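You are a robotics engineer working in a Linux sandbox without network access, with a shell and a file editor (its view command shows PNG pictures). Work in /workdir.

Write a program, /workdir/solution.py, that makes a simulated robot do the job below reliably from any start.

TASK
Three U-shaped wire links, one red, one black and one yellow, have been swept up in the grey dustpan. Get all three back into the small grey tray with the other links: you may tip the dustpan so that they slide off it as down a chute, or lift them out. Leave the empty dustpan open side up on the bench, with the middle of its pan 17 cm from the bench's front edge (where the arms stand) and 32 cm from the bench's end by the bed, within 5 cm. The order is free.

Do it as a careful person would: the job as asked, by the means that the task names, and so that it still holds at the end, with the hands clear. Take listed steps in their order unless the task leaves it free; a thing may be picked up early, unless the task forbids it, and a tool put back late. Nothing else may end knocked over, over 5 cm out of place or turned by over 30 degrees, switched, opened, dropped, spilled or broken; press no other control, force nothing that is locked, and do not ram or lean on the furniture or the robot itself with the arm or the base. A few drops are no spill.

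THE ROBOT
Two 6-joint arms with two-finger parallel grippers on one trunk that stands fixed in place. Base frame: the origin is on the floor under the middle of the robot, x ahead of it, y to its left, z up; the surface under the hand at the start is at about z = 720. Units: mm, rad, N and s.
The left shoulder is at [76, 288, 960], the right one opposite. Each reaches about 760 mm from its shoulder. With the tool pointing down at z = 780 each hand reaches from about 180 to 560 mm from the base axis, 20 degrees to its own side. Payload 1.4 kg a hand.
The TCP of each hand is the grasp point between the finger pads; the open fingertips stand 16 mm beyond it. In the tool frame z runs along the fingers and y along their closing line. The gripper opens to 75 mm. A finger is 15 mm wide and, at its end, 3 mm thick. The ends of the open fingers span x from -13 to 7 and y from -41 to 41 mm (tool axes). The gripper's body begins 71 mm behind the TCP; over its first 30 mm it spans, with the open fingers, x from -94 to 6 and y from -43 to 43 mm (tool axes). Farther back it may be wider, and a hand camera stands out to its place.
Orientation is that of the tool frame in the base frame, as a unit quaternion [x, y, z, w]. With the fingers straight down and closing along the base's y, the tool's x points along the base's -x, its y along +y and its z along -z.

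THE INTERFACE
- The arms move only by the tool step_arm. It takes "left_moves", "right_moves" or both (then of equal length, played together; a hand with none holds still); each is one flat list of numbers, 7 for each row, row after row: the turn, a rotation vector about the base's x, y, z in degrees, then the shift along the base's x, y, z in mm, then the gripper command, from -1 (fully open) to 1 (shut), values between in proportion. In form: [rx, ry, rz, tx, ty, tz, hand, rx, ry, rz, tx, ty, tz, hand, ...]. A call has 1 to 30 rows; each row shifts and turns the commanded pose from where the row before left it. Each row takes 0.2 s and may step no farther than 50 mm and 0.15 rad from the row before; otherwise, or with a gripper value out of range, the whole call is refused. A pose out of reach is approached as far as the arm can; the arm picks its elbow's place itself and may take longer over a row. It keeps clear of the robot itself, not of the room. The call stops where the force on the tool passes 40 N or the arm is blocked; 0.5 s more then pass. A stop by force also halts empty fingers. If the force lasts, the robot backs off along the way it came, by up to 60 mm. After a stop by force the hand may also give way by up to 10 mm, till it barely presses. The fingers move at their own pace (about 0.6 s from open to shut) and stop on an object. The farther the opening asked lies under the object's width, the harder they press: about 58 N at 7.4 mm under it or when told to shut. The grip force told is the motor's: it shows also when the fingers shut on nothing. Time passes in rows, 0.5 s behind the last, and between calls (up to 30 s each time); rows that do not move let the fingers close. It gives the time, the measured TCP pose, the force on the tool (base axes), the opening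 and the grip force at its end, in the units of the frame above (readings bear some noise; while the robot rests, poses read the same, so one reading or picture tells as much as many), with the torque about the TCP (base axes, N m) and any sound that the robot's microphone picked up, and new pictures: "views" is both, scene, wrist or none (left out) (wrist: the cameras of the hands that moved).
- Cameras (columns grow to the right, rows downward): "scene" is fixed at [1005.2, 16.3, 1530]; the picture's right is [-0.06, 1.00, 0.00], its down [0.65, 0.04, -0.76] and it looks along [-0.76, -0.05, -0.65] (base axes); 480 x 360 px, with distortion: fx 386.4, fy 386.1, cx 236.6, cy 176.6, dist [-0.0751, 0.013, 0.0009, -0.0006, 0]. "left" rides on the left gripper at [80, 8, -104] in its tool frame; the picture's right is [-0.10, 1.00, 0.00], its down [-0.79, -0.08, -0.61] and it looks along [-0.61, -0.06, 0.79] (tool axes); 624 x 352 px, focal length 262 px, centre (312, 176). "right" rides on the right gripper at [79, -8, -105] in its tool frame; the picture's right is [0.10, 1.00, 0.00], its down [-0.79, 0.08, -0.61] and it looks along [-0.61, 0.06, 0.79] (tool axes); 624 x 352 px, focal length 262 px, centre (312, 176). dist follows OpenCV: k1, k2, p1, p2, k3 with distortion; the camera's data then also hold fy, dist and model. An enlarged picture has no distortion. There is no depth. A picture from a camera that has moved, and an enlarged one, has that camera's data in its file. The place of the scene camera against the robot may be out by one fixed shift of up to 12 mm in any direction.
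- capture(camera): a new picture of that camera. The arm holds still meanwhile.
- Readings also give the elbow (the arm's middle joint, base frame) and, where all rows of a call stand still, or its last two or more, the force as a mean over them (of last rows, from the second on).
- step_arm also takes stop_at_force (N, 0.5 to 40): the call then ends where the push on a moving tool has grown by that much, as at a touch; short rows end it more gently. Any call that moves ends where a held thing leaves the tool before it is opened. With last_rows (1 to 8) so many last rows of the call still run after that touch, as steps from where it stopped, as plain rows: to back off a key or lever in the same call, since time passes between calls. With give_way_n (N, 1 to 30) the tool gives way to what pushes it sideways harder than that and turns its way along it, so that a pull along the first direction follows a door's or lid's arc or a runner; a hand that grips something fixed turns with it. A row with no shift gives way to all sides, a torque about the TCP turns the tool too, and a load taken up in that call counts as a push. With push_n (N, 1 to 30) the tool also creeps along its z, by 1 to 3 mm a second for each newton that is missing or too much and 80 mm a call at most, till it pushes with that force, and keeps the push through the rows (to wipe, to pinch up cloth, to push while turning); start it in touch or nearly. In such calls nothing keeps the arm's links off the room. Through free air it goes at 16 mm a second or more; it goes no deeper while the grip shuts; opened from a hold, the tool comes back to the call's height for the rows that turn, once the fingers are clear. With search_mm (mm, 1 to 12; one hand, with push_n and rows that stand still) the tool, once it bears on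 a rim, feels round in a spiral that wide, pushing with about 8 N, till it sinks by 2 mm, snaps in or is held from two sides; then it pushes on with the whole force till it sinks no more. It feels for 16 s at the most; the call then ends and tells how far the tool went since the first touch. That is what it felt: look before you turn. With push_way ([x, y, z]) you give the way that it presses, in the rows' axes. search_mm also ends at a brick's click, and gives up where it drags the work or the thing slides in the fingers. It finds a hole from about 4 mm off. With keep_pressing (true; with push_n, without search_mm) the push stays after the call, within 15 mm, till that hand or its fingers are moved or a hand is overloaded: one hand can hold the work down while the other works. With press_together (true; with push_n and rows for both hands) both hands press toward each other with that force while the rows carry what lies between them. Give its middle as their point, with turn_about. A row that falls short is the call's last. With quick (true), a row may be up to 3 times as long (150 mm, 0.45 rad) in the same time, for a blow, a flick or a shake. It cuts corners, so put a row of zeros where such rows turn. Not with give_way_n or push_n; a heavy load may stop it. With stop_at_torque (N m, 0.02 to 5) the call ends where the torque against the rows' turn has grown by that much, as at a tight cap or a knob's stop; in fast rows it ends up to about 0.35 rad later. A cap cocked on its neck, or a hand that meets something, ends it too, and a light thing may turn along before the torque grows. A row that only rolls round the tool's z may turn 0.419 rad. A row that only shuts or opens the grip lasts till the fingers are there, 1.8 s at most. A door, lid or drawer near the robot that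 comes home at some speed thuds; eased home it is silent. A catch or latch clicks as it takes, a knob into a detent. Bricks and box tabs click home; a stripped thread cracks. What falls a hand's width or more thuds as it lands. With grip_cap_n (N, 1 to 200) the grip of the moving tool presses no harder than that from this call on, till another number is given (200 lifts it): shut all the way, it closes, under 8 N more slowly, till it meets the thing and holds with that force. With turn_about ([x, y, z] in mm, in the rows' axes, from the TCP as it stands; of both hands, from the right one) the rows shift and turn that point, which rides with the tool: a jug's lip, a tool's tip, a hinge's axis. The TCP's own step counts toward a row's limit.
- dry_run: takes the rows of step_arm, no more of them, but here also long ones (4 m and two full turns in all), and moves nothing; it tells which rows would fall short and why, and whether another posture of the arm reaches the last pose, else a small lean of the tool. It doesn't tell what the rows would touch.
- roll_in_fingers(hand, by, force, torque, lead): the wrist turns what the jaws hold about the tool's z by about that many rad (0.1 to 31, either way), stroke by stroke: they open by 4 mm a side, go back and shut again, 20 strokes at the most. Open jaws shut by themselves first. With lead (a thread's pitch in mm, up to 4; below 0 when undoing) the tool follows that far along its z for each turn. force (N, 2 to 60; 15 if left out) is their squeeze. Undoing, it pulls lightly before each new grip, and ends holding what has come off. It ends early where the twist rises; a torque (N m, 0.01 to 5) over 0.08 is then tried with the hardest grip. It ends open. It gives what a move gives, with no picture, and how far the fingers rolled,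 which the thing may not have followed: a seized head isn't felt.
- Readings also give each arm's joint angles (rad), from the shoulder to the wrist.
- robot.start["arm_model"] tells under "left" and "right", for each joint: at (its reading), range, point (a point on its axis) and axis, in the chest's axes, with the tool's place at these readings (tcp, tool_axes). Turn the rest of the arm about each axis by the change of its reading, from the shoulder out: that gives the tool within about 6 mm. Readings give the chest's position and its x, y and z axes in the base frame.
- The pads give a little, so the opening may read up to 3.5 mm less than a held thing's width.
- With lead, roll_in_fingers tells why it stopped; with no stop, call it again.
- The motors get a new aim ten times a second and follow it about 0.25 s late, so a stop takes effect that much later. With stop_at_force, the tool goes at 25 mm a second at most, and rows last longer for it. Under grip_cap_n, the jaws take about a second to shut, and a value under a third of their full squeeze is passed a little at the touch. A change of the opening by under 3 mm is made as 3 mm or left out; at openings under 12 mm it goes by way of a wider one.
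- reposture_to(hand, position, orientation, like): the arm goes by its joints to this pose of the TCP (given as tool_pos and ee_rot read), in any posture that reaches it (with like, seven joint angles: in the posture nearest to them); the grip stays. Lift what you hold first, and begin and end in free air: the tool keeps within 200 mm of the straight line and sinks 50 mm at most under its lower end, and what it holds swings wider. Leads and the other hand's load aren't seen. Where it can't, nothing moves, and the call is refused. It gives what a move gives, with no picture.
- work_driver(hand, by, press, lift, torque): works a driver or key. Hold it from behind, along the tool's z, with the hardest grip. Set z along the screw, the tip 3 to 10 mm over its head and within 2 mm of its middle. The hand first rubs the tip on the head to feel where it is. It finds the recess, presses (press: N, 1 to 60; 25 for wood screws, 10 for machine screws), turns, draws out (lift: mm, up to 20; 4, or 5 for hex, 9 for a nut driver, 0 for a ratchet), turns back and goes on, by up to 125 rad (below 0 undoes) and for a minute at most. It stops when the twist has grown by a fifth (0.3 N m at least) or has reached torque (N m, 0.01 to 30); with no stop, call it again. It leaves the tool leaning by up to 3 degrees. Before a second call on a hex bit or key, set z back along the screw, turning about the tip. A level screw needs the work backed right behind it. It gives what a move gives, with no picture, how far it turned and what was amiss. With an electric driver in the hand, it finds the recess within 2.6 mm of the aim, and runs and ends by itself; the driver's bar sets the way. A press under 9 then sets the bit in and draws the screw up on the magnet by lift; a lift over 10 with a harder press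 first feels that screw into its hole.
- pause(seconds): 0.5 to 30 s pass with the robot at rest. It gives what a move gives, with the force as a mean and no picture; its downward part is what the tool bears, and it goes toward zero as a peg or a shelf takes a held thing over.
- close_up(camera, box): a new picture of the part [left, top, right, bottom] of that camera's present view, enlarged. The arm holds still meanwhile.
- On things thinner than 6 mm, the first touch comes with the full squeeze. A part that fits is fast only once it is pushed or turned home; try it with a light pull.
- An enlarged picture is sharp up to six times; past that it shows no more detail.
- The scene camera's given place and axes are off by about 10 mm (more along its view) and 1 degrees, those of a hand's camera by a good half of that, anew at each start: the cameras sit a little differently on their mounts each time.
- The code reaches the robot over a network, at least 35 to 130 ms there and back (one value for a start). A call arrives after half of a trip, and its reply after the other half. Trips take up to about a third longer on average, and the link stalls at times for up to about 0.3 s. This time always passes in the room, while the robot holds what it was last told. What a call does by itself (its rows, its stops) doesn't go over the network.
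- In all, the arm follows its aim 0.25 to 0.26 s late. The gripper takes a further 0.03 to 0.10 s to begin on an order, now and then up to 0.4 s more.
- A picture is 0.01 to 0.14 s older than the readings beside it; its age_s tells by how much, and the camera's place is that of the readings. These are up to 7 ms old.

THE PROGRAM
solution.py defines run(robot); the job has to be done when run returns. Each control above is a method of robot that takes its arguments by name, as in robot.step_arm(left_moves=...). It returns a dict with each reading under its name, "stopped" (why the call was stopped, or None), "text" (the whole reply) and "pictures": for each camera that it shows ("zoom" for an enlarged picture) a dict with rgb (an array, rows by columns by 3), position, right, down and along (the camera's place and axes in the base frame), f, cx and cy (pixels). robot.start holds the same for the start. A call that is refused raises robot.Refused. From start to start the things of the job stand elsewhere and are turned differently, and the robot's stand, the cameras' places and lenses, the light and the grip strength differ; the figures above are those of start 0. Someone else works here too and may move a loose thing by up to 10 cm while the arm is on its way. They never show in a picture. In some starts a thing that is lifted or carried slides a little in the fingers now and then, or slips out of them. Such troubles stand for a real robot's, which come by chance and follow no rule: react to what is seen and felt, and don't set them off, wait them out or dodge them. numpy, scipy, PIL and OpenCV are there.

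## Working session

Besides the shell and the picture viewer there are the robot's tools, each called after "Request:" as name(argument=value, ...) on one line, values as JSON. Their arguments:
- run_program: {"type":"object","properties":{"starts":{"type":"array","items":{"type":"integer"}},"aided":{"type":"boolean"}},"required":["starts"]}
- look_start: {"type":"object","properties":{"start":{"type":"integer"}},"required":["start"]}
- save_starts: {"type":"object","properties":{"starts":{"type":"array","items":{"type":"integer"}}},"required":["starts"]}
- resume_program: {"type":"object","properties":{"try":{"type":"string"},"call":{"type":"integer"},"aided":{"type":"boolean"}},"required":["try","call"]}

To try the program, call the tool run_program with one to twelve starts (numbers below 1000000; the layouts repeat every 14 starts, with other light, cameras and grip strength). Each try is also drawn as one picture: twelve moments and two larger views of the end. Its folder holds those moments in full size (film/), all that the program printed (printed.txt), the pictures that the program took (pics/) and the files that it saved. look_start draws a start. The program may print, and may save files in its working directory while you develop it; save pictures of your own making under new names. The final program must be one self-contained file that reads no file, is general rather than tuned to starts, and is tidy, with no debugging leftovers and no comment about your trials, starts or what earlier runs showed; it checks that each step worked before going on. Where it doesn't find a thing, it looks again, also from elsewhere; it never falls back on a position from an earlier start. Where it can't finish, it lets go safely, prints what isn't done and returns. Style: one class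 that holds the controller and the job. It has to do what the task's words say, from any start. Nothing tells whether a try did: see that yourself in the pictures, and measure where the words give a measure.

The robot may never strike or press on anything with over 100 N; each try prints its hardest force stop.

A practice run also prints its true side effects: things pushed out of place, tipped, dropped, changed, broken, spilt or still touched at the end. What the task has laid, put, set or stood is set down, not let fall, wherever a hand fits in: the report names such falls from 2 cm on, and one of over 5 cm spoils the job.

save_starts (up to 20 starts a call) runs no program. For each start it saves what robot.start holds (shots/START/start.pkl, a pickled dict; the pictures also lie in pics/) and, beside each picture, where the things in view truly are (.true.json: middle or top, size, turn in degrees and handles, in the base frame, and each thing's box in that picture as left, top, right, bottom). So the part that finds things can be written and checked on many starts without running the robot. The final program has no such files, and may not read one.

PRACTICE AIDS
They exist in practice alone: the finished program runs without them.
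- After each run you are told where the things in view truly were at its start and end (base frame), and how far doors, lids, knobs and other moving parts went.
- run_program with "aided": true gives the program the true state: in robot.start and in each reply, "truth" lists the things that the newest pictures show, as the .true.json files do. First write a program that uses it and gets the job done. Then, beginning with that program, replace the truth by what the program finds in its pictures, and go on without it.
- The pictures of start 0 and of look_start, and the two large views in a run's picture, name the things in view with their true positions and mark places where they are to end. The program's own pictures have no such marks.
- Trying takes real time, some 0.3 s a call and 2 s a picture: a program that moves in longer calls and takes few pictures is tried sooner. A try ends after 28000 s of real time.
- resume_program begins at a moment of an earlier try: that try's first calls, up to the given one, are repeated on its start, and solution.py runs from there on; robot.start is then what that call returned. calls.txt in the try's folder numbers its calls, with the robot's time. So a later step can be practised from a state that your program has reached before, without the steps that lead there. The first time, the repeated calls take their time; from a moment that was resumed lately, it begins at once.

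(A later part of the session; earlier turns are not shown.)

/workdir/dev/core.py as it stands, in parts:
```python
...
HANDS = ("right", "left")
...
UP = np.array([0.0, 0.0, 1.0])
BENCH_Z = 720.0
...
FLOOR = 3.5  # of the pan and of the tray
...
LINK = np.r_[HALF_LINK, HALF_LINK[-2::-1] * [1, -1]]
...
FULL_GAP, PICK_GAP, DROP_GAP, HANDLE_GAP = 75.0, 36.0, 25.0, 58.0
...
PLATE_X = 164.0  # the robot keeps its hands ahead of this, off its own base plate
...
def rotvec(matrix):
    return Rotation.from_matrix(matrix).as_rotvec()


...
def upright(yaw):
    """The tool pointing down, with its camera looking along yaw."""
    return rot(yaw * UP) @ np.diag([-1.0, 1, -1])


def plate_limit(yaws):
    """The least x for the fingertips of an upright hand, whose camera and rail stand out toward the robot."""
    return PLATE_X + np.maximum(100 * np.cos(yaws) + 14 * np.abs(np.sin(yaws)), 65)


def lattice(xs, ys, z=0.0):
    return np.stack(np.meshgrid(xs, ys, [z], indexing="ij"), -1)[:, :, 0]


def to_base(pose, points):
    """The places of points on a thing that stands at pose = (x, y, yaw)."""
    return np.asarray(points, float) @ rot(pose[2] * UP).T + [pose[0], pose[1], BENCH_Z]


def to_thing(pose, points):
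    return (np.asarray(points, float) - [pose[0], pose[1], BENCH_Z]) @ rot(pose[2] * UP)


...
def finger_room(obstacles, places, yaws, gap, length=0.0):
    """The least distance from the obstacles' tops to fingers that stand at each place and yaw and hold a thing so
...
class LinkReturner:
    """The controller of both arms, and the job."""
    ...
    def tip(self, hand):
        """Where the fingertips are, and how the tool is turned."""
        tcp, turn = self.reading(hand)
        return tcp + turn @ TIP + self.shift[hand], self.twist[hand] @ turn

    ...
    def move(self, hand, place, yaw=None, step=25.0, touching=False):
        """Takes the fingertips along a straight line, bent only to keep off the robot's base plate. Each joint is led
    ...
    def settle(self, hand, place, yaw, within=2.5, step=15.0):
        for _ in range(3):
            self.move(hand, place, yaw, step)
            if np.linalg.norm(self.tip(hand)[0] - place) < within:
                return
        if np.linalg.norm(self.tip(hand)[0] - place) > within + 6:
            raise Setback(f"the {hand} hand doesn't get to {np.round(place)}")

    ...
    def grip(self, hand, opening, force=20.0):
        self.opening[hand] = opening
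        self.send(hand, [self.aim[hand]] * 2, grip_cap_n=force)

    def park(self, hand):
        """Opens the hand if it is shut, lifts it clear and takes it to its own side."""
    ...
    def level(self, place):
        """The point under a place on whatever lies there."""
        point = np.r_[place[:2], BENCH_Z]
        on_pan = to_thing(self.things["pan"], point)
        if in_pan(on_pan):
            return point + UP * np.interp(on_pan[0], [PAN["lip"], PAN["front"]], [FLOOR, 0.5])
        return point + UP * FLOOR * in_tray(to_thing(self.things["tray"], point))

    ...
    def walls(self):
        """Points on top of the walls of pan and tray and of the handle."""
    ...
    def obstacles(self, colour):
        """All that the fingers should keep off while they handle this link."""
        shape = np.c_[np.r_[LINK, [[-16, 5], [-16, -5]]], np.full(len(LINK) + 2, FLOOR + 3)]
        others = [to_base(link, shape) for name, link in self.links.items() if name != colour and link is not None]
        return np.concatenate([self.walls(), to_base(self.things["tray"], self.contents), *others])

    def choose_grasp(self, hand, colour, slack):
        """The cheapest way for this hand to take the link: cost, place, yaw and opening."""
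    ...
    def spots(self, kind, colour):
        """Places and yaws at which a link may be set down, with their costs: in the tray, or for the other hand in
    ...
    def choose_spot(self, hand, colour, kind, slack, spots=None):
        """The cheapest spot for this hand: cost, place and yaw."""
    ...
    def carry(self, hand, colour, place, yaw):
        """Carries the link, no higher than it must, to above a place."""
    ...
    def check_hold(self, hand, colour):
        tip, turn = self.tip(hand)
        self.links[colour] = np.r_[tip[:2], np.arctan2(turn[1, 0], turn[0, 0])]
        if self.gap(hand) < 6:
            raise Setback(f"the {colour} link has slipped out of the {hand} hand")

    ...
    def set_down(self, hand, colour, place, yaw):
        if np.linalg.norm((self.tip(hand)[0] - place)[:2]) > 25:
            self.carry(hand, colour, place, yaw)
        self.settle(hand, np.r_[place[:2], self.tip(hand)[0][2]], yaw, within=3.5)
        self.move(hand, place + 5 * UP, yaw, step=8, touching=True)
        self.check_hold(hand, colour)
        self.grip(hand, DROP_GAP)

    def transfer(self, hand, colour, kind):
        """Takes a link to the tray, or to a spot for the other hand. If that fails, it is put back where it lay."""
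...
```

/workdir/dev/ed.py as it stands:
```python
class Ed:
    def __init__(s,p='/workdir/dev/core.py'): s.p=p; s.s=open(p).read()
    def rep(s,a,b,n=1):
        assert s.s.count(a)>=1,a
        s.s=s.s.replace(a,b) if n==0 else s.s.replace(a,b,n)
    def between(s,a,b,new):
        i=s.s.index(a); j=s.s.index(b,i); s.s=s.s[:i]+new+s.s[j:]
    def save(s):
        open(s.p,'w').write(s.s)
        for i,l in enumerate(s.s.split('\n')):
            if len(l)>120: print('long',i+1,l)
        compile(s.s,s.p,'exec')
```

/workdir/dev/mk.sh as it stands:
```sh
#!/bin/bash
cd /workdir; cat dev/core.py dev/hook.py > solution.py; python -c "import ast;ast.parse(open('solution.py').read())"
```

```bash
cd /workdir; tail -1 runs/010_start0/out.txt | cut -c1-900; head -3 runs/010_start0/out.txt | cut -c1-500;  python - <<'E'
import re
for l in open('runs/010_start0/out.txt'):
    p=l.split()
    if p[0] not in('left','right'): continue
    m=re.findall(r"row (\d+): ([^;]*); short by ([\d.]+)",l)
    print(*p[:4], [(310-5*(int(a)-1),b[-22:],c) for a,b,c in m[:1]])
E
```

```text
{'stopped': None, 'text': "left hand would fall short: row 24 (row 24: the arm would meet the robot's body; short by 5.0 mm and 0.0 rad; no clear posture reaches the last pose from here; it does with the tool turned by [0.244, 0.07, 0.0] rad about the base axes)", 'left hand would fall short': "row 24 (row 24: the arm would meet the robot's body; short by 5.0 mm and 0.0 rad; no clear posture reaches the last pose from here; it does with the tool turned by [0.244, 0.07, 0.0] rad about the base axes)"}
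right -150 75 738 right hand would fall short: row 19, 20, 21, 22, 23, 24 (row 19: the arm would meet the robot's body; short by 6.0 mm and 0.0 rad; no clear posture reaches the last pose from here; it does with the tool turned by [0.14, 0.506, 0.0] rad about the base axes)
right -150 90 738 right hand would fall short: row 19, 20, 21, 22, 23, 24 (row 19: the arm would meet the robot's body; short by 7.0 mm and 0.0 rad; no clear posture reaches the last pose from here; it does with the tool turned by [0.0, 0.524, 0.0] rad about the base axes)
right -150 100 738 right hand would fall short: row 16, 17, 18, 19, 20, 21, 22, 23, 24 (row 16: the arm would meet the robot's body; short by 6.0 mm and 0.0 rad; no clear posture reaches the last pose from here)
right -150 75 738 [(220, " meet the robot's body", '6.0')]
right -150 90 738 [(220, " meet the robot's body", '7.0')]
right -150 100 738 [(235, " meet the robot's body", '6.0')]
right -150 110 738 [(250, " meet the robot's body", '5.0')]
right -150 120 738 [(260, " meet the robot's body", '4.0')]
right -150 135 738 [(270, " meet the robot's body", '3.0')]
right -150 150 738 [(270, " meet the robot's body", '6.0')]
right -150 165 738 [(310, '(1 is at the shoulder)', '15.0')]
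right 0 75 738 [(220, " meet the robot's body", '6.0')]
right 0 90 738 [(220, " meet the robot's body", '7.0')]
right 0 100 738 [(235, " meet the robot's body", '6.0')]
right 0 110 738 [(250, " meet the robot's body", '5.0')]
right 0 120 738 [(260, " meet the robot's body", '4.0')]
right 0 135 738 [(270, " meet the robot's body", '3.0')]
right 0 150 738 [(270, " meet the robot's body", '6.0')]
right 0 165 738 [(265, " meet the robot's body", '6.0')]
right 90 75 738 [(220, " meet the robot's body", '6.0')]
right 90 75 780 [(220, " meet the robot's body", '6.0')]
right 90 75 850 [(205, " meet the robot's body", '3.0')]
right 90 90 738 [(220, " meet the robot's body", '7.0')]
right 90 90 780 [(220, " meet the robot's body", '7.0')]
right 90 90 850 [(205, " meet the robot's body", '3.0')]
right 90 100 738 [(235, " meet the robot's body", '6.0')]
right 90 100 780 [(235, " meet the robot's body", '6.0')]
right 90 100 850 [(205, " meet the robot's body", '7.0')]
right 90 110 738 [(250, " meet the robot's body", '5.0')]
right 90 110 780 [(250, " meet the robot's body", '5.0')]
right 90 110 850 [(210, " meet the robot's body", '4.0')]
right 90 120 738 [(260, " meet the robot's body", '4.0')]
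right 90 120 780 [(260, " meet the robot's body", '4.0')]
right 90 120 850 [(210, " meet the robot's body", '5.0')]
right 90 135 738 [(270, " meet the robot's body", '3.0')]
right 90 135 780 [(270, " meet the robot's body", '3.0')]
right 90 135 850 [(210, " meet the robot's body", '3.0')]
right 90 150 738 [(270, " meet the robot's body", '6.0')]
right 90 150 780 [(270, " meet the robot's body", '6.0')]
right 90 150 850 [(205, " meet the robot's body", '3.0')]
right 90 165 738 [(265, " meet the robot's body", '6.0')]
right 90 165 780 [(265, " meet the robot's body", '6.0')]
right 90 165 850 [(195, " meet the robot's body", '5.0')]
right 160 75 738 [(310, 'pose from this posture', '39.0')]
right 160 90 738 [(310, 'pose from this posture', '36.0')]
right 160 100 738 [(310, 'pose from this posture', '31.0')]
right 160 110 738 [(310, 'pose from this posture', '25.0')]
right 160 120 738 [(310, 'pose from this posture', '16.0')]
right 160 135 738 [(270, " meet the robot's body", '3.0')]
right 160 150 738 [(270, " meet the robot's body", '6.0')]
right 160 165 738 [(265, " meet the robot's body", '6.0')]
left 0 -75 738 [(220, " meet the robot's body", '6.0')]
left 0 -90 738 [(220, " meet the robot's body", '7.0')]
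left 0 -100 738 [(235, " meet the robot's body", '6.0')]
left 0 -110 738 [(250, " meet the robot's body", '4.0')]
left 0 -120 738 [(260, " meet the robot's body", '4.0')]
left 0 -135 738 [(270, " meet the robot's body", '3.0')]
left 0 -150 738 [(270, " meet the robot's body", '6.0')]
left 0 -165 738 [(265, " meet the robot's body", '5.0')]
left -90 -75 738 [(220, " meet the robot's body", '6.0')]
left -90 -75 780 [(220, " meet the robot's body", '6.0')]
left -90 -75 850 [(200, " meet the robot's body", '7.0')]
left -90 -90 738 [(220, " meet the robot's body", '7.0')]
left -90 -90 780 [(220, " meet the robot's body", '7.0')]
left -90 -90 850 [(200, " meet the robot's body", '8.0')]
left -90 -100 738 [(235, " meet the robot's body", '6.0')]
left -90 -100 780 [(235, " meet the robot's body", '6.0')]
left -90 -100 850 [(205, " meet the robot's body", '7.0')]
left -90 -110 738 [(250, " meet the robot's body", '4.0')]
left -90 -110 780 [(250, " meet the robot's body", '4.0')]
left -90 -110 850 [(210, " meet the robot's body", '4.0')]
left -90 -120 738 [(260, " meet the robot's body", '4.0')]
left -90 -120 780 [(260, " meet the robot's body", '4.0')]
left -90 -120 850 [(210, " meet the robot's body", '5.0')]
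left -90 -135 738 [(270, " meet the robot's body", '3.0')]
left -90 -135 780 [(270, " meet the robot's body", '3.0')]
left -90 -135 850 [(210, " meet the robot's body", '3.0')]
left -90 -150 738 [(270, " meet the robot's body", '6.0')]
left -90 -150 780 [(270, " meet the robot's body", '6.0')]
left -90 -150 850 [(205, " meet the robot's body", '3.0')]
left -90 -165 738 [(265, " meet the robot's body", '5.0')]
left -90 -165 780 [(265, " meet the robot's body", '5.0')]
left -90 -165 850 [(195, " meet the robot's body", '5.0')]
```

```bash
cd /workdir; cat > dev/x_dry2.py <<'E'

def run(robot):
    import sys, re
    sys.stdout=open('out.txt','w',buffering=1)
    j=LinkReturner(robot)
    for h in HANDS: j.park(h)
    h='right'
    for gap in (15,25,46,75):
        j.grip(h,gap)
        for y,yaws in ((-300,(-90,-60,-30,0,30)),(50,(45,60,75,90,105,120,150))):
            for yaw in yaws:
                for z in (742,):
                    poses=[(np.array([x,y,z],float),upright(np.radians(yaw))) for x in range(290,172,-4)]
                    rows=[];last=j.aim[h]
                    for tcp,turn in poses:
                        rows+=[*map(float,np.degrees(rotvec(turn@last[1].T))),*map(float,tcp-last[0]),1-2*gap/75]; last=tcp,turn
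                    try:
                        r=robot.dry_run(**{h+'_moves':rows}); t=r['text']
                    except robot.Refused as e: t='REF '+str(e)
                    print(h,gap,yaw,z,t.replace('\n',' | '))
E
cat dev/core.py dev/x_dry2.py > solution.py
```

```text
(no output)
```

Request:
run_program(starts=[0])

```text
start 0: the program ran to its end; ended at 18 s after 54 calls; force stops 0; side effects: none; picture: runs/011_start0/film.png
truly, at the start (base frame, mm): narrow red wire link middle [400.0, -124.0, 725.0], turned -90.0 degrees; grey link tray middle [298.0, 233.0, 731.0], turned -137.0 degrees; narrow black wire link middle [350.0, -104.0, 725.0], turned -90.0 degrees; narrow yellow wire link middle [300.0, -124.0, 725.0], turned -90.0 degrees; dustpan middle [350.0, -168.0, 752.0], turned 90.0 degrees; bench front top [300.0, 0.0, 720.0], turned -90.0 degrees; charging cable plug middle [458.0, 161.0, 723.0], turned -78.0 degrees; 8 cm straight yellow wire middle [570.0, -235.0, 732.0]; wide grey wire link middle [271.0, 252.0, 725.0], turned -35.0 degrees; breaker lever middle [588.0, 51.0, 779.0], turned to -22.0 degrees (shut -22.0, open 22.0); wide white wire link middle [309.0, 288.0, 725.0], turned -58.0 degrees; 8 cm gently bent dark blue wire middle [614.0, -231.0, 731.0]; large cross-head screwdriver middle [671.0, -384.0, 733.0], turned 2.0 degrees; green rocker switch middle [600.0, -41.0, 765.0], turned to -8.0 degrees (shut -8.0, open 8.0); yellow feed lead middle [626.0, 63.0, 780.0]; combination pliers middle [662.0, -280.0, 737.0], turned -7.0 degrees
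truly, at the end (base frame, mm): narrow red wire link middle [400.0, -124.0, 725.0], turned -90.0 degrees; grey link tray middle [298.0, 233.0, 731.0], turned -137.0 degrees; narrow black wire link middle [350.0, -104.0, 725.0], turned -90.0 degrees; narrow yellow wire link middle [300.0, -124.0, 725.0], turned -90.0 degrees; dustpan middle [350.0, -168.0, 752.0], turned 90.0 degrees; bench front top [300.0, 0.0, 720.0], turned -90.0 degrees; wide white wire link middle [309.0, 288.0, 725.0], turned -58.0 degrees; wide grey wire link middle [271.0, 252.0, 725.0], turned -35.0 degrees; white charging cable middle [451.0, 349.0, 749.0]; white charger middle [490.0, 469.0, 771.0], turned -77.0 degrees; charging cable plug middle [458.0, 161.0, 723.0], turned -78.0 degrees; pink plastic scrap middle [508.0, 418.0, 722.0], turned -30.0 degrees; black lamp cord middle [296.0, 601.0, 738.0]; power strip middle [478.0, 522.0, 735.0], turned -77.0 degrees; empty blister pack middle [553.0, 342.0, 725.0], turned -28.0 degrees; 8 cm straight yellow wire middle [570.0, -235.0, 732.0]
truly, parts that move: breaker lever turns from -22 (shut) to 22 (open) degrees: -22 at the start, -22 to -22 on the way, -22 at the end; green rocker switch turns from -8 (shut) to 8 (open) degrees: -8 at the start, -8 to -8 on the way, -8 at the end; long-nose pliers handle turns from 0 (shut) to 32 (open) degrees: 4 at the start, 4 to 4 on the way, 4 at the end
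```

```bash
cd /workdir; python - <<'E'
import re,glob
for l in open(sorted(glob.glob('runs/*_start0'))[-1]+'/out.txt'):
    p=l.split()
    if p[0] not in('left','right'): continue
    m=re.findall(r"row (\d+): ([^;]*); short by ([\d.]+)",l)
    print(*p[:4], [(290-4*(int(a)-1)+float(c),b[-12:]) for a,b,c in m[:1]])
E
```

```text
right 15 -90 742 [(207.0, "robot's body")]
right 15 -60 742 [(227.0, "robot's body")]
right 15 -30 742 [(254.0, "robot's body")]
right 15 0 742 [(261.0, "robot's body")]
right 15 30 742 [(247.0, "robot's body")]
right 15 45 742 [(232.0, "robot's body")]
right 15 60 742 [(212.0, "robot's body")]
right 15 75 742 [(199.0, "robot's body")]
right 15 90 742 [(207.0, "robot's body")]
right 15 105 742 [(228.0, "robot's body")]
right 15 120 742 [(245.0, "robot's body")]
right 15 150 742 [(262.0, "robot's body")]
right 25 -90 742 [(207.0, "robot's body")]
right 25 -60 742 [(227.0, "robot's body")]
right 25 -30 742 [(254.0, "robot's body")]
right 25 0 742 [(261.0, "robot's body")]
right 25 30 742 [(247.0, "robot's body")]
right 25 45 742 [(232.0, "robot's body")]
right 25 60 742 [(212.0, "robot's body")]
right 25 75 742 [(202.0, "robot's body")]
right 25 90 742 [(207.0, "robot's body")]
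right 25 105 742 [(228.0, "robot's body")]
right 25 120 742 [(245.0, "robot's body")]
right 25 150 742 [(263.0, "robot's body")]
right 46 -90 742 [(212.0, "robot's body")]
right 46 -60 742 [(227.0, "robot's body")]
right 46 -30 742 [(254.0, "robot's body")]
right 46 0 742 [(261.0, "robot's body")]
right 46 30 742 [(247.0, "robot's body")]
right 46 45 742 [(232.0, "robot's body")]
right 46 60 742 [(212.0, "robot's body")]
right 46 75 742 [(212.0, "robot's body")]
right 46 90 742 [(212.0, "robot's body")]
right 46 105 742 [(234.0, "robot's body")]
right 46 120 742 [(252.0, "robot's body")]
right 46 150 742 [(268.0, "robot's body")]
right 75 -90 742 [(227.0, "robot's body")]
right 75 -60 742 [(227.0, "robot's body")]
right 75 -30 742 [(254.0, "robot's body")]
right 75 0 742 [(261.0, "robot's body")]
right 75 30 742 [(247.0, "robot's body")]
right 75 45 742 [(232.0, "robot's body")]
right 75 60 742 [(221.0, "robot's body")]
right 75 75 742 [(227.0, "robot's body")]
right 75 90 742 [(227.0, "robot's body")]
right 75 105 742 [(248.0, "robot's body")]
right 75 120 742 [(264.0, "robot's body")]
right 75 150 742 [(275.0, "robot's body")]
```

```bash
cd /workdir/dev; cp core.py core_v2.py; python - <<'E'
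from ed import Ed
e=Ed()
e.between('def plate_limit(yaws):','def lattice(','''def plate_limit(yaws):
    """The least x for the fingertips of an upright hand, whose camera, side or back stands out toward the robot."""
    cos, sin = np.cos(yaws), np.abs(np.sin(yaws))
    return PLATE_X + np.maximum(np.maximum(100 * cos + 14 * sin, 52 * sin - 94 * cos), 52)


''')
e.rep("    return apart.min(1)\n","    return apart.min(1, initial=np.inf)\n")
e.between('    def obstacles(self, colour):','    def choose_grasp(','''    def clutter(self, colour):
        """Points on the links that the fingers should keep off while they handle this one."""
        shape = np.c_[np.r_[LINK, [[-16, 5], [-16, -5]]], np.full(len(LINK) + 2, FLOOR + 3)]
        others = [to_base(link, shape) for name, link in self.links.items() if name != colour and link is not None]
        return np.concatenate([to_base(self.things["tray"], self.contents), *others])

''')
e.rep("link, obstacles, options = self.links[colour], self.obstacles(colour), []","link, obstacles, options = self.links[colour], np.r_[self.walls(), self.clutter(colour)], []")
e.between('    def spots(self, kind, colour):','    def choose_spot(','''    def spots(self, kind, colour):
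        """Places and yaws at which a link may be set down, with their costs: in the tray, which is filled from its far
        side, or for the other hand in the pan or on the bench before its lip. A cramped spot costs more, as does one
        near the bench's edge."""
        if kind == "tray":
            local, gap = lattice(np.arange(-60, 61, 5), np.arange(-35, 36, 5)), DROP_GAP
        else:
            local, gap = lattice(np.r_[-50:41:10, 140:201:10], np.arange(-70, 71, 10)), PICK_GAP
        places = np.array([self.level(place) for place in to_base(self.things[kind], local.reshape(-1, 3))])
        extra = (places[:, 0].max() - places[:, 0]) / 12 if kind == "tray" else 8.0 * (places[:, 2] == BENCH_Z)
        if self.corner is not None:
            extra += np.maximum(25 - to_thing(self.corner, places)[:, 0], 0) / 4
        yaws = np.radians(np.arange(0, 360, 15))
        to_walls, to_links = (np.array([finger_room(points, places, np.full(len(places), yaw), gap, 38) for yaw in yaws])
                              for points in (self.walls(), self.clutter(colour)))
        cost = extra + (np.maximum(14 - to_walls, 0) ** 2 + np.maximum(11 - to_links, 0) ** 2) / 10
        cost = np.where(to_walls > 1, cost, np.inf)
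        return np.tile(places, (len(yaws), 1)), np.repeat(yaws, len(places)), cost.ravel()

''')
e.between('    def set_down(self','    def transfer(','''    def set_down(self, hand, colour, place, yaw):
        """Lets the link go just over the floor, or just over other links where the fingers have no room between."""
        if np.linalg.norm((self.tip(hand)[0] - place)[:2]) > 25:
            self.carry(hand, colour, place, yaw)
        self.settle(hand, np.r_[place[:2], self.tip(hand)[0][2]], yaw, within=3.5)
        cramped = finger_room(self.clutter(colour), place[None], np.array([yaw]), DROP_GAP, 38)[0] < 2
        self.move(hand, place + (10 if cramped else 5) * UP, yaw, step=8, touching=True)
        self.check_hold(hand, colour)
        self.grip(hand, DROP_GAP)

''')
e.save()
E
./mk.sh
```

```text
long 816         to_walls, to_links = (np.array([finger_room(points, places, np.full(len(places), yaw), gap, 38) for yaw in yaws])
```

Request:
run_program(starts=[3,4,10,11,12,13])

```text
start 3: the program ran to its end; ended at 212 s after 107 calls; force stops 0; side effects: none; picture: runs/012_start3/film.png
truly, at the start (base frame, mm): narrow red wire link middle [400.0, -73.0, 725.0], turned -90.0 degrees; grey link tray middle [256.0, 209.0, 731.0], turned 18.0 degrees; narrow black wire link middle [350.0, -54.0, 725.0], turned -90.0 degrees; narrow yellow wire link middle [300.0, -73.0, 725.0], turned -90.0 degrees; dustpan middle [350.0, -118.0, 752.0], turned 90.0 degrees; bench front top [300.0, 50.0, 720.0], turned -90.0 degrees; wide grey wire link middle [272.0, 180.0, 725.0], turned 120.0 degrees; wide orange wire link middle [322.0, 198.0, 725.0], turned 143.0 degrees; wide white wire link middle [222.0, 164.0, 725.0], turned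 97.0 degrees; charging cable plug middle [458.0, 212.0, 723.0], turned -78.0 degrees; breaker lever middle [588.0, 101.0, 779.0], turned to -22.0 degrees (shut -22.0, open 22.0); green rocker switch middle [600.0, 9.0, 765.0], turned to -8.0 degrees (shut -8.0, open 8.0); yellow feed lead middle [626.0, 114.0, 780.0]; red switch lead middle [608.0, 38.0, 752.0]; 8 cm straight yellow wire middle [570.0, -185.0, 732.0]; long-nose pliers middle [630.0, 198.0, 737.0], turned -8.0 degrees
truly, at the end (base frame, mm): narrow red wire link middle [233.0, 213.0, 725.0], turned -73.0 degrees; grey link tray middle [256.0, 209.0, 731.0], turned 18.0 degrees; narrow black wire link middle [264.0, 228.0, 725.0], turned -73.0 degrees; narrow yellow wire link middle [296.0, 243.0, 725.0], turned -73.0 degrees; dustpan middle [338.0, -236.0, 752.0], turned 91.0 degrees; bench front top [300.0, 50.0, 720.0], turned -90.0 degrees; wide orange wire link middle [322.0, 198.0, 725.0], turned 143.0 degrees; wide grey wire link middle [272.0, 180.0, 725.0], turned 120.0 degrees; wide white wire link middle [222.0, 164.0, 725.0], turned 97.0 degrees; white charging cable middle [451.0, 399.0, 749.0]; charging cable plug middle [458.0, 212.0, 723.0], turned -78.0 degrees; white charger middle [490.0, 519.0, 771.0], turned -77.0 degrees; empty blister pack middle [552.0, 392.0, 725.0], turned -28.0 degrees; 8 cm straight yellow wire middle [570.0, -185.0, 732.0]; power strip middle [478.0, 572.0, 735.0], turned -77.0 degrees; black lamp cord middle [296.0, 651.0, 738.0]
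truly, parts that move: breaker lever turns from -22 (shut) to 22 (open) degrees: -22 at the start, -22 to -22 on the way, -22 at the end; green rocker switch turns from -8 (shut) to 8 (open) degrees: -8 at the start, -8 to -8 on the way, -8 at the end; long-nose pliers handle turns from 0 (shut) to 32 (open) degrees: 4 at the start, 4 to 4 on the way, 4 at the end; combination pliers handle turns from 0 (shut) to 32 (open) degrees: 0 at the start, 0 to 0 on the way, 0 at the end
Done: the three links lie in the tray and the dustpan stands in its place.
 calls 107 time 210.0

start 4: the program ran to its end; ended at 281 s after 152 calls; force stops 0; side effects: none; picture: runs/012_start4/film.png
truly, at the start (base frame, mm): narrow red wire link middle [400.0, -124.0, 725.0], turned -90.0 degrees; grey link tray middle [280.0, 215.0, 731.0], turned 51.0 degrees; narrow black wire link middle [350.0, -104.0, 725.0], turned -90.0 degrees; narrow yellow wire link middle [300.0, -124.0, 725.0], turned -90.0 degrees; dustpan middle [350.0, -168.0, 752.0], turned 90.0 degrees; bench front top [300.0, 0.0, 720.0], turned -90.0 degrees; wide white wire link middle [276.0, 159.0, 725.0], turned 130.0 degrees; wide grey wire link middle [309.0, 199.0, 725.0], turned 153.0 degrees; 8 cm straight yellow wire middle [570.0, -235.0, 732.0]; wide orange wire link middle [342.0, 240.0, 725.0], turned 176.0 degrees; charging cable plug middle [458.0, 161.0, 723.0], turned -78.0 degrees; 8 cm gently bent dark blue wire middle [614.0, -231.0, 731.0]; large cross-head screwdriver middle [671.0, -384.0, 733.0], turned 2.0 degrees; breaker lever middle [588.0, 51.0, 779.0], turned to -22.0 degrees (shut -22.0, open 22.0); 7 cm J-shaped black wire middle [648.0, -213.0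, 735.0]; combination pliers middle [662.0, -280.0, 737.0], turned -7.0 degrees
truly, at the end (base frame, mm): narrow red wire link middle [231.0, 193.0, 725.0], turned -75.0 degrees; grey link tray middle [280.0, 215.0, 731.0], turned 51.0 degrees; narrow black wire link middle [258.0, 210.0, 725.0], turned -90.0 degrees; narrow yellow wire link middle [297.0, 245.0, 725.0], turned -91.0 degrees; dustpan middle [335.0, -288.0, 752.0], turned 89.0 degrees; bench front top [300.0, 0.0, 720.0], turned -90.0 degrees; wide orange wire link middle [342.0, 240.0, 725.0], turned 176.0 degrees; white charging cable middle [451.0, 349.0, 749.0]; wide grey wire link middle [309.0, 199.0, 725.0], turned 153.0 degrees; wide white wire link middle [276.0, 159.0, 725.0], turned 130.0 degrees; white charger middle [490.0, 469.0, 771.0], turned -77.0 degrees; charging cable plug middle [458.0, 161.0, 723.0], turned -78.0 degrees; black lamp cord middle [296.0, 601.0, 738.0]; black plug middle [471.0, 551.0, 759.0], turned -77.0 degrees; power strip middle [478.0, 522.0, 735.0], turned -77.0 degrees; empty blister pack middle [553.0, 342.0, 725.0], turned -28.0 degrees
truly, parts that move: breaker lever turns from -22 (shut) to 22 (open) degrees: -22 at the start, -22 to -22 on the way, -22 at the end; green rocker switch turns from -8 (shut) to 8 (open) degrees: -8 at the start, -8 to -8 on the way, -8 at the end; long-nose pliers handle turns from 0 (shut) to 32 (open) degrees: 4 at the start, 4 to 4 on the way, 4 at the end; combination pliers handle turns from 0 (shut) to 32 (open) degrees: 0 at the start, 0 to 0 on the way, 0 at the end
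Done: the three links lie in the tray and the dustpan stands in its place.
 calls 152 time 278.9

start 10: the program ran to its end; ended at 170 s after 87 calls; force stops 0; side effects: none; picture: runs/012_start10/film.png
truly, at the start (base frame, mm): narrow red wire link middle [450.0, -124.0, 725.0], turned -90.0 degrees; grey link tray middle [282.0, 112.0, 731.0], turned 178.0 degrees; narrow black wire link middle [400.0, -104.0, 725.0], turned -90.0 degrees; narrow yellow wire link middle [350.0, -124.0, 725.0], turned -90.0 degrees; dustpan middle [400.0, -168.0, 752.0], turned 90.0 degrees; bench front top [350.0, 0.0, 720.0], turned -90.0 degrees; wide white wire link middle [329.0, 143.0, 725.0], turned -103.0 degrees; wide grey wire link middle [277.0, 145.0, 725.0], turned -80.0 degrees; charging cable plug middle [508.0, 161.0, 723.0], turned -78.0 degrees; breaker lever middle [638.0, 51.0, 779.0], turned to -22.0 degrees (shut -22.0, open 22.0); 8 cm straight yellow wire middle [620.0, -235.0, 732.0]; white charging cable middle [501.0, 349.0, 749.0]; green rocker switch middle [650.0, -41.0, 765.0], turned to -8.0 degrees (shut -8.0, open 8.0); yellow feed lead middle [676.0, 63.0, 780.0]; red switch lead middle [658.0, -12.0, 752.0]; long-nose pliers middle [680.0, 148.0, 737.0], turned -8.0 degrees
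truly, at the end (base frame, mm): narrow red wire link middle [239.0, 83.0, 725.0], turned -90.0 degrees; grey link tray middle [281.0, 112.0, 731.0], turned 178.0 degrees; narrow black wire link middle [281.0, 87.0, 725.0], turned -59.0 degrees; narrow yellow wire link middle [329.0, 89.0, 725.0], turned -14.0 degrees; dustpan middle [380.0, -293.0, 752.0], turned 89.0 degrees; bench front top [350.0, 0.0, 720.0], turned -90.0 degrees; wide grey wire link middle [276.0, 144.0, 725.0], turned -80.0 degrees; wide orange wire link middle [223.0, 145.0, 725.0], turned -57.0 degrees; wide white wire link middle [328.0, 142.0, 725.0], turned -103.0 degrees; white charging cable middle [501.0, 349.0, 749.0]; white charger middle [540.0, 469.0, 771.0], turned -77.0 degrees; black lamp cord middle [346.0, 601.0, 738.0]; charging cable plug middle [508.0, 161.0, 723.0], turned -78.0 degrees; pink plastic scrap middle [558.0, 418.0, 722.0], turned -30.0 degrees; right bench drawer middle [443.0, -229.0, 618.0], slid to 0.0 (shut 0.0, open 340.0); power strip middle [528.0, 522.0, 735.0], turned -77.0 degrees
truly, parts that move: breaker lever turns from -22 (shut) to 22 (open) degrees: -22 at the start, -22 to -22 on the way, -22 at the end; green rocker switch turns from -8 (shut) to 8 (open) degrees: -8 at the start, -8 to -8 on the way, -8 at the end; right bench drawer slides from 0 (shut) to 340 (open) mm: 0 at the start, 0 to 0 on the way, 0 at the end; combination pliers handle turns from 0 (shut) to 32 (open) degrees: 0 at the start, 0 to 0 on the way, 0 at the end
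Done: the three links lie in the tray and the dustpan stands in its place.
 calls 87 time 168.2

start 11: the program ran to its end; ended at 214 s after 109 calls; force stops 0; side effects: none; picture: runs/012_start11/film.png
truly, at the start (base frame, mm): narrow red wire link middle [400.0, -73.0, 725.0], turned -90.0 degrees; grey link tray middle [283.0, 240.0, 731.0], turned 25.0 degrees; narrow black wire link middle [350.0, -54.0, 725.0], turned -90.0 degrees; narrow yellow wire link middle [300.0, -73.0, 725.0], turned -90.0 degrees; dustpan middle [350.0, -118.0, 752.0], turned 90.0 degrees; bench front top [300.0, 50.0, 720.0], turned -90.0 degrees; wide white wire link middle [255.0, 191.0, 725.0], turned 104.0 degrees; wide grey wire link middle [302.0, 213.0, 725.0], turned 127.0 degrees; wide orange wire link middle [349.0, 236.0, 725.0], turned 150.0 degrees; charging cable plug middle [458.0, 212.0, 723.0], turned -78.0 degrees; 8 cm straight yellow wire middle [570.0, -185.0, 732.0]; breaker lever middle [588.0, 101.0, 779.0], turned to -22.0 degrees (shut -22.0, open 22.0); green rocker switch middle [600.0, 9.0, 765.0], turned to -8.0 degrees (shut -8.0, open 8.0); 8 cm gently bent dark blue wire middle [614.0, -181.0, 731.0]; yellow feed lead middle [626.0, 114.0, 780.0]; red switch lead middle [608.0, 38.0, 752.0]
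truly, at the end (base frame, mm): narrow red wire link middle [238.0, 237.0, 725.0], turned -75.0 degrees; grey link tray middle [283.0, 240.0, 731.0], turned 25.0 degrees; narrow black wire link middle [275.0, 261.0, 725.0], turned -90.0 degrees; narrow yellow wire link middle [320.0, 269.0, 725.0], turned 45.0 degrees; dustpan middle [330.0, -241.0, 752.0], turned 90.0 degrees; bench front top [300.0, 50.0, 720.0], turned -90.0 degrees; wide orange wire link middle [349.0, 236.0, 725.0], turned 150.0 degrees; wide grey wire link middle [302.0, 213.0, 725.0], turned 127.0 degrees; white charging cable middle [451.0, 399.0, 749.0]; wide white wire link middle [255.0, 191.0, 725.0], turned 104.0 degrees; charging cable plug middle [458.0, 212.0, 723.0], turned -78.0 degrees; white charger middle [490.0, 519.0, 771.0], turned -77.0 degrees; empty blister pack middle [552.0, 392.0, 725.0], turned -28.0 degrees; power strip middle [478.0, 572.0, 735.0], turned -77.0 degrees; 8 cm straight yellow wire middle [570.0, -185.0, 732.0]; black plug middle [471.0, 601.0, 759.0], turned -77.0 degrees
truly, parts that move: breaker lever turns from -22 (shut) to 22 (open) degrees: -22 at the start, -22 to -22 on the way, -22 at the end; green rocker switch turns from -8 (shut) to 8 (open) degrees: -8 at the start, -8 to -8 on the way, -8 at the end; long-nose pliers handle turns from 0 (shut) to 32 (open) degrees: 4 at the start, 4 to 4 on the way, 4 at the end; combination pliers handle turns from 0 (shut) to 32 (open) degrees: 0 at the start, 0 to 0 on the way, 0 at the end
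Done: the three links lie in the tray and the dustpan stands in its place.
 calls 109 time 211.6

start 12: the program ran to its end; ended at 196 s after 106 calls; force stops 0; side effects: none; picture: runs/012_start12/film.png
truly, at the start (base frame, mm): narrow red wire link middle [450.0, -24.0, 725.0], turned -90.0 degrees; grey link tray middle [296.0, 290.0, 731.0], turned 88.0 degrees; narrow black wire link middle [400.0, -4.0, 725.0], turned -90.0 degrees; narrow yellow wire link middle [350.0, -24.0, 725.0], turned -90.0 degrees; dustpan middle [400.0, -68.0, 752.0], turned 90.0 degrees; bench front top [350.0, 100.0, 720.0], turned -90.0 degrees; wide white wire link middle [327.0, 243.0, 725.0], turned 167.0 degrees; wide grey wire link middle [329.0, 295.0, 725.0], turned -170.0 degrees; 8 cm straight yellow wire middle [620.0, -135.0, 732.0]; wide orange wire link middle [329.0, 348.0, 725.0], turned -147.0 degrees; charging cable plug middle [508.0, 261.0, 723.0], turned -78.0 degrees; 8 cm gently bent dark blue wire middle [664.0, -131.0, 731.0]; green rocker switch middle [650.0, 59.0, 765.0], turned to -8.0 degrees (shut -8.0, open 8.0); breaker lever middle [638.0, 151.0, 779.0], turned to -22.0 degrees (shut -22.0, open 22.0); 7 cm J-shaped black wire middle [698.0, -113.0, 735.0]; 5 cm straight red wire middle [695.0, -89.0, 731.0]
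truly, at the end (base frame, mm): narrow red wire link middle [268.0, 246.0, 725.0], turned 92.0 degrees; grey link tray middle [296.0, 290.0, 731.0], turned 88.0 degrees; narrow black wire link middle [290.0, 324.0, 725.0], turned -60.0 degrees; narrow yellow wire link middle [290.0, 270.0, 725.0], turned -44.0 degrees; dustpan middle [387.0, -198.0, 752.0], turned 90.0 degrees; bench front top [350.0, 100.0, 720.0], turned -90.0 degrees; wide orange wire link middle [329.0, 348.0, 725.0], turned -147.0 degrees; wide grey wire link middle [329.0, 295.0, 725.0], turned -170.0 degrees; wide white wire link middle [327.0, 243.0, 725.0], turned 167.0 degrees; white charging cable middle [501.0, 449.0, 749.0]; charging cable plug middle [508.0, 261.0, 723.0], turned -78.0 degrees; empty blister pack middle [603.0, 442.0, 725.0], turned -28.0 degrees; right bench drawer middle [443.0, -129.0, 618.0], slid to 0.0 (shut 0.0, open 340.0); black lamp cord middle [346.0, 701.0, 738.0]; breaker lever middle [638.0, 151.0, 779.0], turned to -22.0 degrees (shut -22.0, open 22.0); power strip middle [528.0, 622.0, 735.0], turned -77.0 degrees
truly, parts that move: green rocker switch turns from -8 (shut) to 8 (open) degrees: -8 at the start, -8 to -8 on the way, -8 at the end; breaker lever turns from -22 (shut) to 22 (open) degrees: -22 at the start, -22 to -22 on the way, -22 at the end; right bench drawer slides from 0 (shut) to 340 (open) mm: 0 at the start, 0 to 0 on the way, 0 at the end; long-nose pliers handle turns from 0 (shut) to 32 (open) degrees: 4 at the start, 4 to 4 on the way, 4 at the end; combination pliers handle turns from 0 (shut) to 32 (open) degrees: 0 at the start, 0 to 0 on the way, 0 at the end
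Setback: the yellow link has slipped out of the left hand.
Done: the three links lie in the tray and the dustpan stands in its place.
 calls 106 time 194.7

start 13: the program ran to its end; ended at 220 s after 115 calls; force stops 0; side effects: none; picture: runs/012_start13/film.png
truly, at the start (base frame, mm): narrow red wire link middle [400.0, -73.0, 725.0], turned -90.0 degrees; grey link tray middle [305.0, 184.0, 731.0], turned -34.0 degrees; narrow black wire link middle [350.0, -54.0, 725.0], turned -90.0 degrees; narrow yellow wire link middle [300.0, -73.0, 725.0], turned -90.0 degrees; dustpan middle [350.0, -118.0, 752.0], turned 90.0 degrees; bench front top [300.0, 50.0, 720.0], turned -90.0 degrees; wide orange wire link middle [336.0, 125.0, 725.0], turned 91.0 degrees; wide grey wire link middle [292.0, 154.0, 725.0], turned 68.0 degrees; wide white wire link middle [249.0, 183.0, 725.0], turned 45.0 degrees; 8 cm straight yellow wire middle [570.0, -185.0, 732.0]; 8 cm gently bent dark blue wire middle [614.0, -181.0, 731.0]; large cross-head screwdriver middle [672.0, -334.0, 733.0], turned 2.0 degrees; combination pliers middle [662.0, -230.0, 737.0], turned -7.0 degrees; combination pliers handle middle [655.0, -215.0, 737.0], turned to 0.0 degrees (shut 0.0, open 32.0); 7 cm J-shaped black wire middle [648.0, -163.0, 735.0]; 11 cm hooked dark blue wire middle [658.0, -186.0, 734.0]
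truly, at the end (base frame, mm): narrow red wire link middle [287.0, 225.0, 725.0], turned 59.0 degrees; grey link tray middle [305.0, 184.0, 731.0], turned -34.0 degrees; narrow black wire link middle [322.0, 205.0, 725.0], turned 59.0 degrees; narrow yellow wire link middle [359.0, 178.0, 725.0], turned -31.0 degrees; dustpan middle [335.0, -241.0, 752.0], turned 89.0 degrees; bench front top [300.0, 50.0, 720.0], turned -90.0 degrees; wide white wire link middle [249.0, 183.0, 725.0], turned 45.0 degrees; white charging cable middle [451.0, 399.0, 749.0]; wide grey wire link middle [292.0, 154.0, 725.0], turned 68.0 degrees; wide orange wire link middle [336.0, 125.0, 725.0], turned 91.0 degrees; charging cable plug middle [458.0, 212.0, 723.0], turned -78.0 degrees; white charger middle [490.0, 519.0, 771.0], turned -77.0 degrees; empty blister pack middle [552.0, 392.0, 725.0], turned -28.0 degrees; power strip middle [478.0, 572.0, 735.0], turned -77.0 degrees; black plug middle [471.0, 601.0, 759.0], turned -77.0 degrees; black lamp cord middle [296.0, 651.0, 738.0]
truly, parts that move: combination pliers handle turns from 0 (shut) to 32 (open) degrees: 0 at the start, 0 to 0 on the way, 0 at the end; breaker lever turns from -22 (shut) to 22 (open) degrees: -22 at the start, -22 to -22 on the way, -22 at the end; green rocker switch turns from -8 (shut) to 8 (open) degrees: -8 at the start, -8 to -8 on the way, -8 at the end; long-nose pliers handle turns from 0 (shut) to 32 (open) degrees: 4 at the start, 4 to 4 on the way, 4 at the end
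Done: the three links lie in the tray and the dustpan stands in its place.
 calls 115 time 218.2
```

```bash
cd /workdir; sed -n '/> pick(left, yellow/,/^survey/p' runs/012_start12/out.txt | cut -c1-230 | head -60; cat runs/012_start12/printed.txt | head; for s in 3 4 10 11 12 13; do grep -c '!!' runs/012_start$s/out.txt; done; grep -h '!!' runs/012_start*/out.txt | cut -c1-200
```

```text
> pick(left, yellow) #5
  grip(left, 75.00) -> None gap 75.0 force 0.1 #6
  grip(left, 22.00) -> None gap 23.1 force 0.1 #8
 calibrate(left) -> None [-1.173 4.008 -0.032] #9
 move(left, [340.5 -30.9 828.5], 4.71) -> None err [-0.4 -1.   1. ] F [-0.4  1.   0.5] gap 36.3 t 19.3 #10
  fit pan {pose: [404.6 -0.271 1.556], change: [-0.036 -0.064 5.472], share: 0.99, merit: 72.20, spread: [2.324 2.137 0.011 0.014 0.015 1.962]}
 locate(left, pan) -> (<view>, True) shift [-12.0 -15.7 5.472] twist [-2.  -3.7  0.1] #11
 find_link(<view>, yellow, [340.4 -33.9 723.5], 130, <(340, 2)>) -> ([342.4 -33.9 1.560], 0.98) #11
 move(left, [342.5 -30.9 753.5], 4.70) -> None err [ 2.6 -1.6  1.9] F [-2.8  1.9  0.9] gap 36.3 t 22.4 #12
  fit pan {pose: [393.1 -12.2 1.567], change: [0.007 -0.001 -1.338], share: 0.89, merit: 42.22, spread: [1.597 1.172 0.011 0.014 0.010 1.379]}
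 locate(left, pan) -> (<view>, True) shift [-12.9 -19.0 4.134] twist [-1.6 -3.7 -0.4] #13
 find_link(<view>, yellow, [342.4 -33.9 723.5], 60, <(340, 2)>) -> ([341.4 -34.9 1.568], 0.97) #13
 move(left, [341.5 -31.9 735.5], 4.71, 15.00) -> None err [-0.6  2.6 -0.7] F [-5.2  6.3  2.7] gap 36.3 t 24.7 #14
 move(left, [341.5 -31.9 735.5], 4.71, 15.00) -> None err [-0.2 -0.5 -1.5] F [-2.8  3.1  0.3] gap 36.3 t 25.9 #15
 move(left, [341.5 -31.9 721.5], 4.71) -> None err [-0.7 -0.6  6.4] F [-0.4 -0.1  5.9] gap 36.3 t 27.4 #16
 grip(left, 0.00, 16.00) -> None gap 15.2 force 15.1 #17
pick(left, yellow) -> ([341.5 -31.9 723.5], 4.71) #17
> find_spot(left, yellow, tray) #17
 move(left, [339.4 -32.2 756.0]) -> None err [-0.1  0.3 -1.8] F [-1.1  3.3 -1.7] gap 15.2 t 32.2 #18
   !! 19 stopped in row 10 (left hand): the held thing left the tool; the commanded pose is now the measured one []
Setback: the yellow link has slipped out of the left hand.
grip(left, 25.00) -> None gap 25.1 force 0.1 #20
move(left, [325.4 26.0 765.0]) -> None err [ 0.1  0.1 -0.4] F [ 1.2 -1.  -1.7] gap 25.1 t 37.3 #21
move(left, [325.4 26.0 815.0]) -> None err [ 1.1 -1.3  0.4] F [ 0.3 -0.1 -2.4] gap 25.1 t 38.8 #22
move(left, [275.0 320.0 960.0], 0.00) -> None err [ 1.5 -0.1 -0.4] F [-3. -1. -3.] gap 25.1 t 42.6 #23
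> survey() #23
 fit pan {pose: [390.0 -18.2 1.559], change: [-0.000 0.000 4.091], share: 1.00, merit: 241.74, spread: [2.015 1.801 0.006 0.000 0.000 3.341]}
 fit pan {pose: [388.1 -20.2 1.558], change: [-0.000 0.000 7.7], share: 1.00, merit: 238.06, spread: [0.751 0.678 0.002 0.000 0.000 1.262]}
 fit tray {pose: [290.1 282.2 1.531], change: [0.000 0.000 -0.353], share: 1.00, merit: 99.99, spread: [3.992 1.482 0.019 0.000 0.000 5.479]}
 fit tray {pose: [291.9 283.9 1.531], change: [0.000 0.000 -4.005], share: 0.70, merit: 39.75, spread: [1.255 0.437 0.005 0.000 0.000 1.903]}
 find_link(<view>, yellow, [392.6 -15.9 723.5], 125, <(340, 2)>) -> ([329.6 4.149 1.936], 0.96) #26
 find_link(<view>, yellow, [289.1 283.0 723.5], 90, <(340, 2)>) -> ([323.1 342.0 0.313], 0.15) #26
 find_link(<view>, black, [392.6 -15.9 723.5], 125, <(340, 2)>) -> ([390.6 -13.9 1.570], 0.81) #26
 find_link(<view>, black, [289.1 283.0 723.5], 90, <(340, 2)>) -> ([271.1 376.0 -0.002], 0.35) #26
 find_link(<view>, red, [392.6 -15.9 723.5], 125, <(340, 2)>) -> ([441.6 -34.9 1.565], 0.98) #26
 find_link(<view>, red, [289.1 283.0 723.5], 90, <(340, 2)>) -> ([325.1 339.0 0.749], 0.30) #26
survey() -> None {pan: [392.6 -15.9 1.558], tray: [289.1 283.0 1.531]} {yellow: [329.6 4.149 1.936], black: [390.6 -13.9 1.570], red: [441.6 -34.9 1.565]} corner [207.8 -463.0 -0.007] contents 329 #26 cpu 2.4
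> pick(left, yellow) #26
 calibrate(left) -> None [-1.173 4.008 -0.032] #26
 move(left, [328.5 6.951 828.5], 5.08) -> None err [-0.7  2.3  0.4] F [-7.   7.3 -0.6] gap 36.1 t 49.6 #27
  fit pan {pose: [388.8 -21.3 1.553], change: [0.001 -0.005 -0.443], share: 0.93, merit: 140.45, spread: [1.296 0.701 0.004 0.007 0.011 1.622]}
 locate(left, pan) -> (<view>, True) shift [-9.3 -13.9 3.692] twist [-1.6 -4.  -0.1] #28
 find_link(<view>, yellow, [329.6 4.149 723.5], 130, <(340, 2)>) -> ([332.6 5.149 1.932], 0.97) #28
 move(left, [331.5 8.0 753.5], 5.07) -> None err [-0.7  3.1  0.5] F [0.6 0.1 1.9] gap 36.1 t 52.5 #29
  fit pan {pose: [392.2 -15.8 1.557], change: [-0.002 -0.004 -0.503], share: 0.99, merit: 117.87, spread: [0.581 0.289 0.003 0.007 0.009 1.326]}
 locate(left, pan) -> (<view>, True) shift [-8.9 -14.1 3.189] twist [-1.7 -4.2  0. ] #30
 find_link(<view>, yellow, [332.6 5.149 723.5], 60, <(340, 2)>) -> ([332.6 5.149 1.935], 0.97) #30
 move(left, [331.5 8.0 735.5], 5.08, 15.00) -> None err [ 1.1 -1.1  0.6] F [-2.9  2.9  1.5] gap 36.1 t 54.8 #31
 move(left, [331.5 8.0 721.5], 5.08) -> None err [-0.2 -0.2  6.1] F [-1.5  0.6  4.4] gap 36.1 t 56.4 #32
 grip(left, 0.00, 16.00) -> None gap 15.2 force 15.4 #33
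pick(left, yellow) -> ([331.5 8.0 723.5], 5.08) #33
> find_spot(left, yellow, tray) #33
 move(left, [331.1 7.3 756.0]) -> None err [ 0.6 -0.7 -2.1] F [ 1.  -0.6 -2.3] gap 15.2 t 60.8 #34
 move(left, [283.3 263.3 756.0], 5.50) -> None err [-0.8 -0.6 -1.3] F [ 4.  -1.5 -2.7] gap 15.2 t 64.8 #35
  fit tray {pose: [286.1 276.5 1.535], change: [0.034 -0.001 -0.628], share: 1.00, merit: 57.14, spread: [0.402 0.776 0.007 0.016 0.017 0.525]}
 locate(left, tray) -> (<view>, True) shift [-5.991 -7.6 2.561] twist [ 0.2 -4.3 -0.3] #36
find_spot(left, yellow, tray) -> ([283.3 263.3 723.5], 5.50) #36
> set_down(left, yellow, [283.3 263.3 723.5], 5.50) #36
 move(left, [283.3 263.3 754.2], 5.50, 15.00) -> None err [-0.8  0.1  0.2] F [ 2.8 -0.1 -2.1] gap 15.2 t 66.9 #37
 move(left, [283.3 263.3 728.5], 5.50) -> None err [-2.3  0.2  0.2] F [-0.2 -0.2  2.8] gap 15.2 t 68.7 #38
Setback: the yellow link has slipped out of the left hand.
Done: the three links lie in the tray and the dustpan stands in its place.
 calls 106 time 194.7
0
0
0
0
1
0
   !! 19 stopped in row 10 (left hand): the held thing left the tool; the commanded pose is now the measured one []
```

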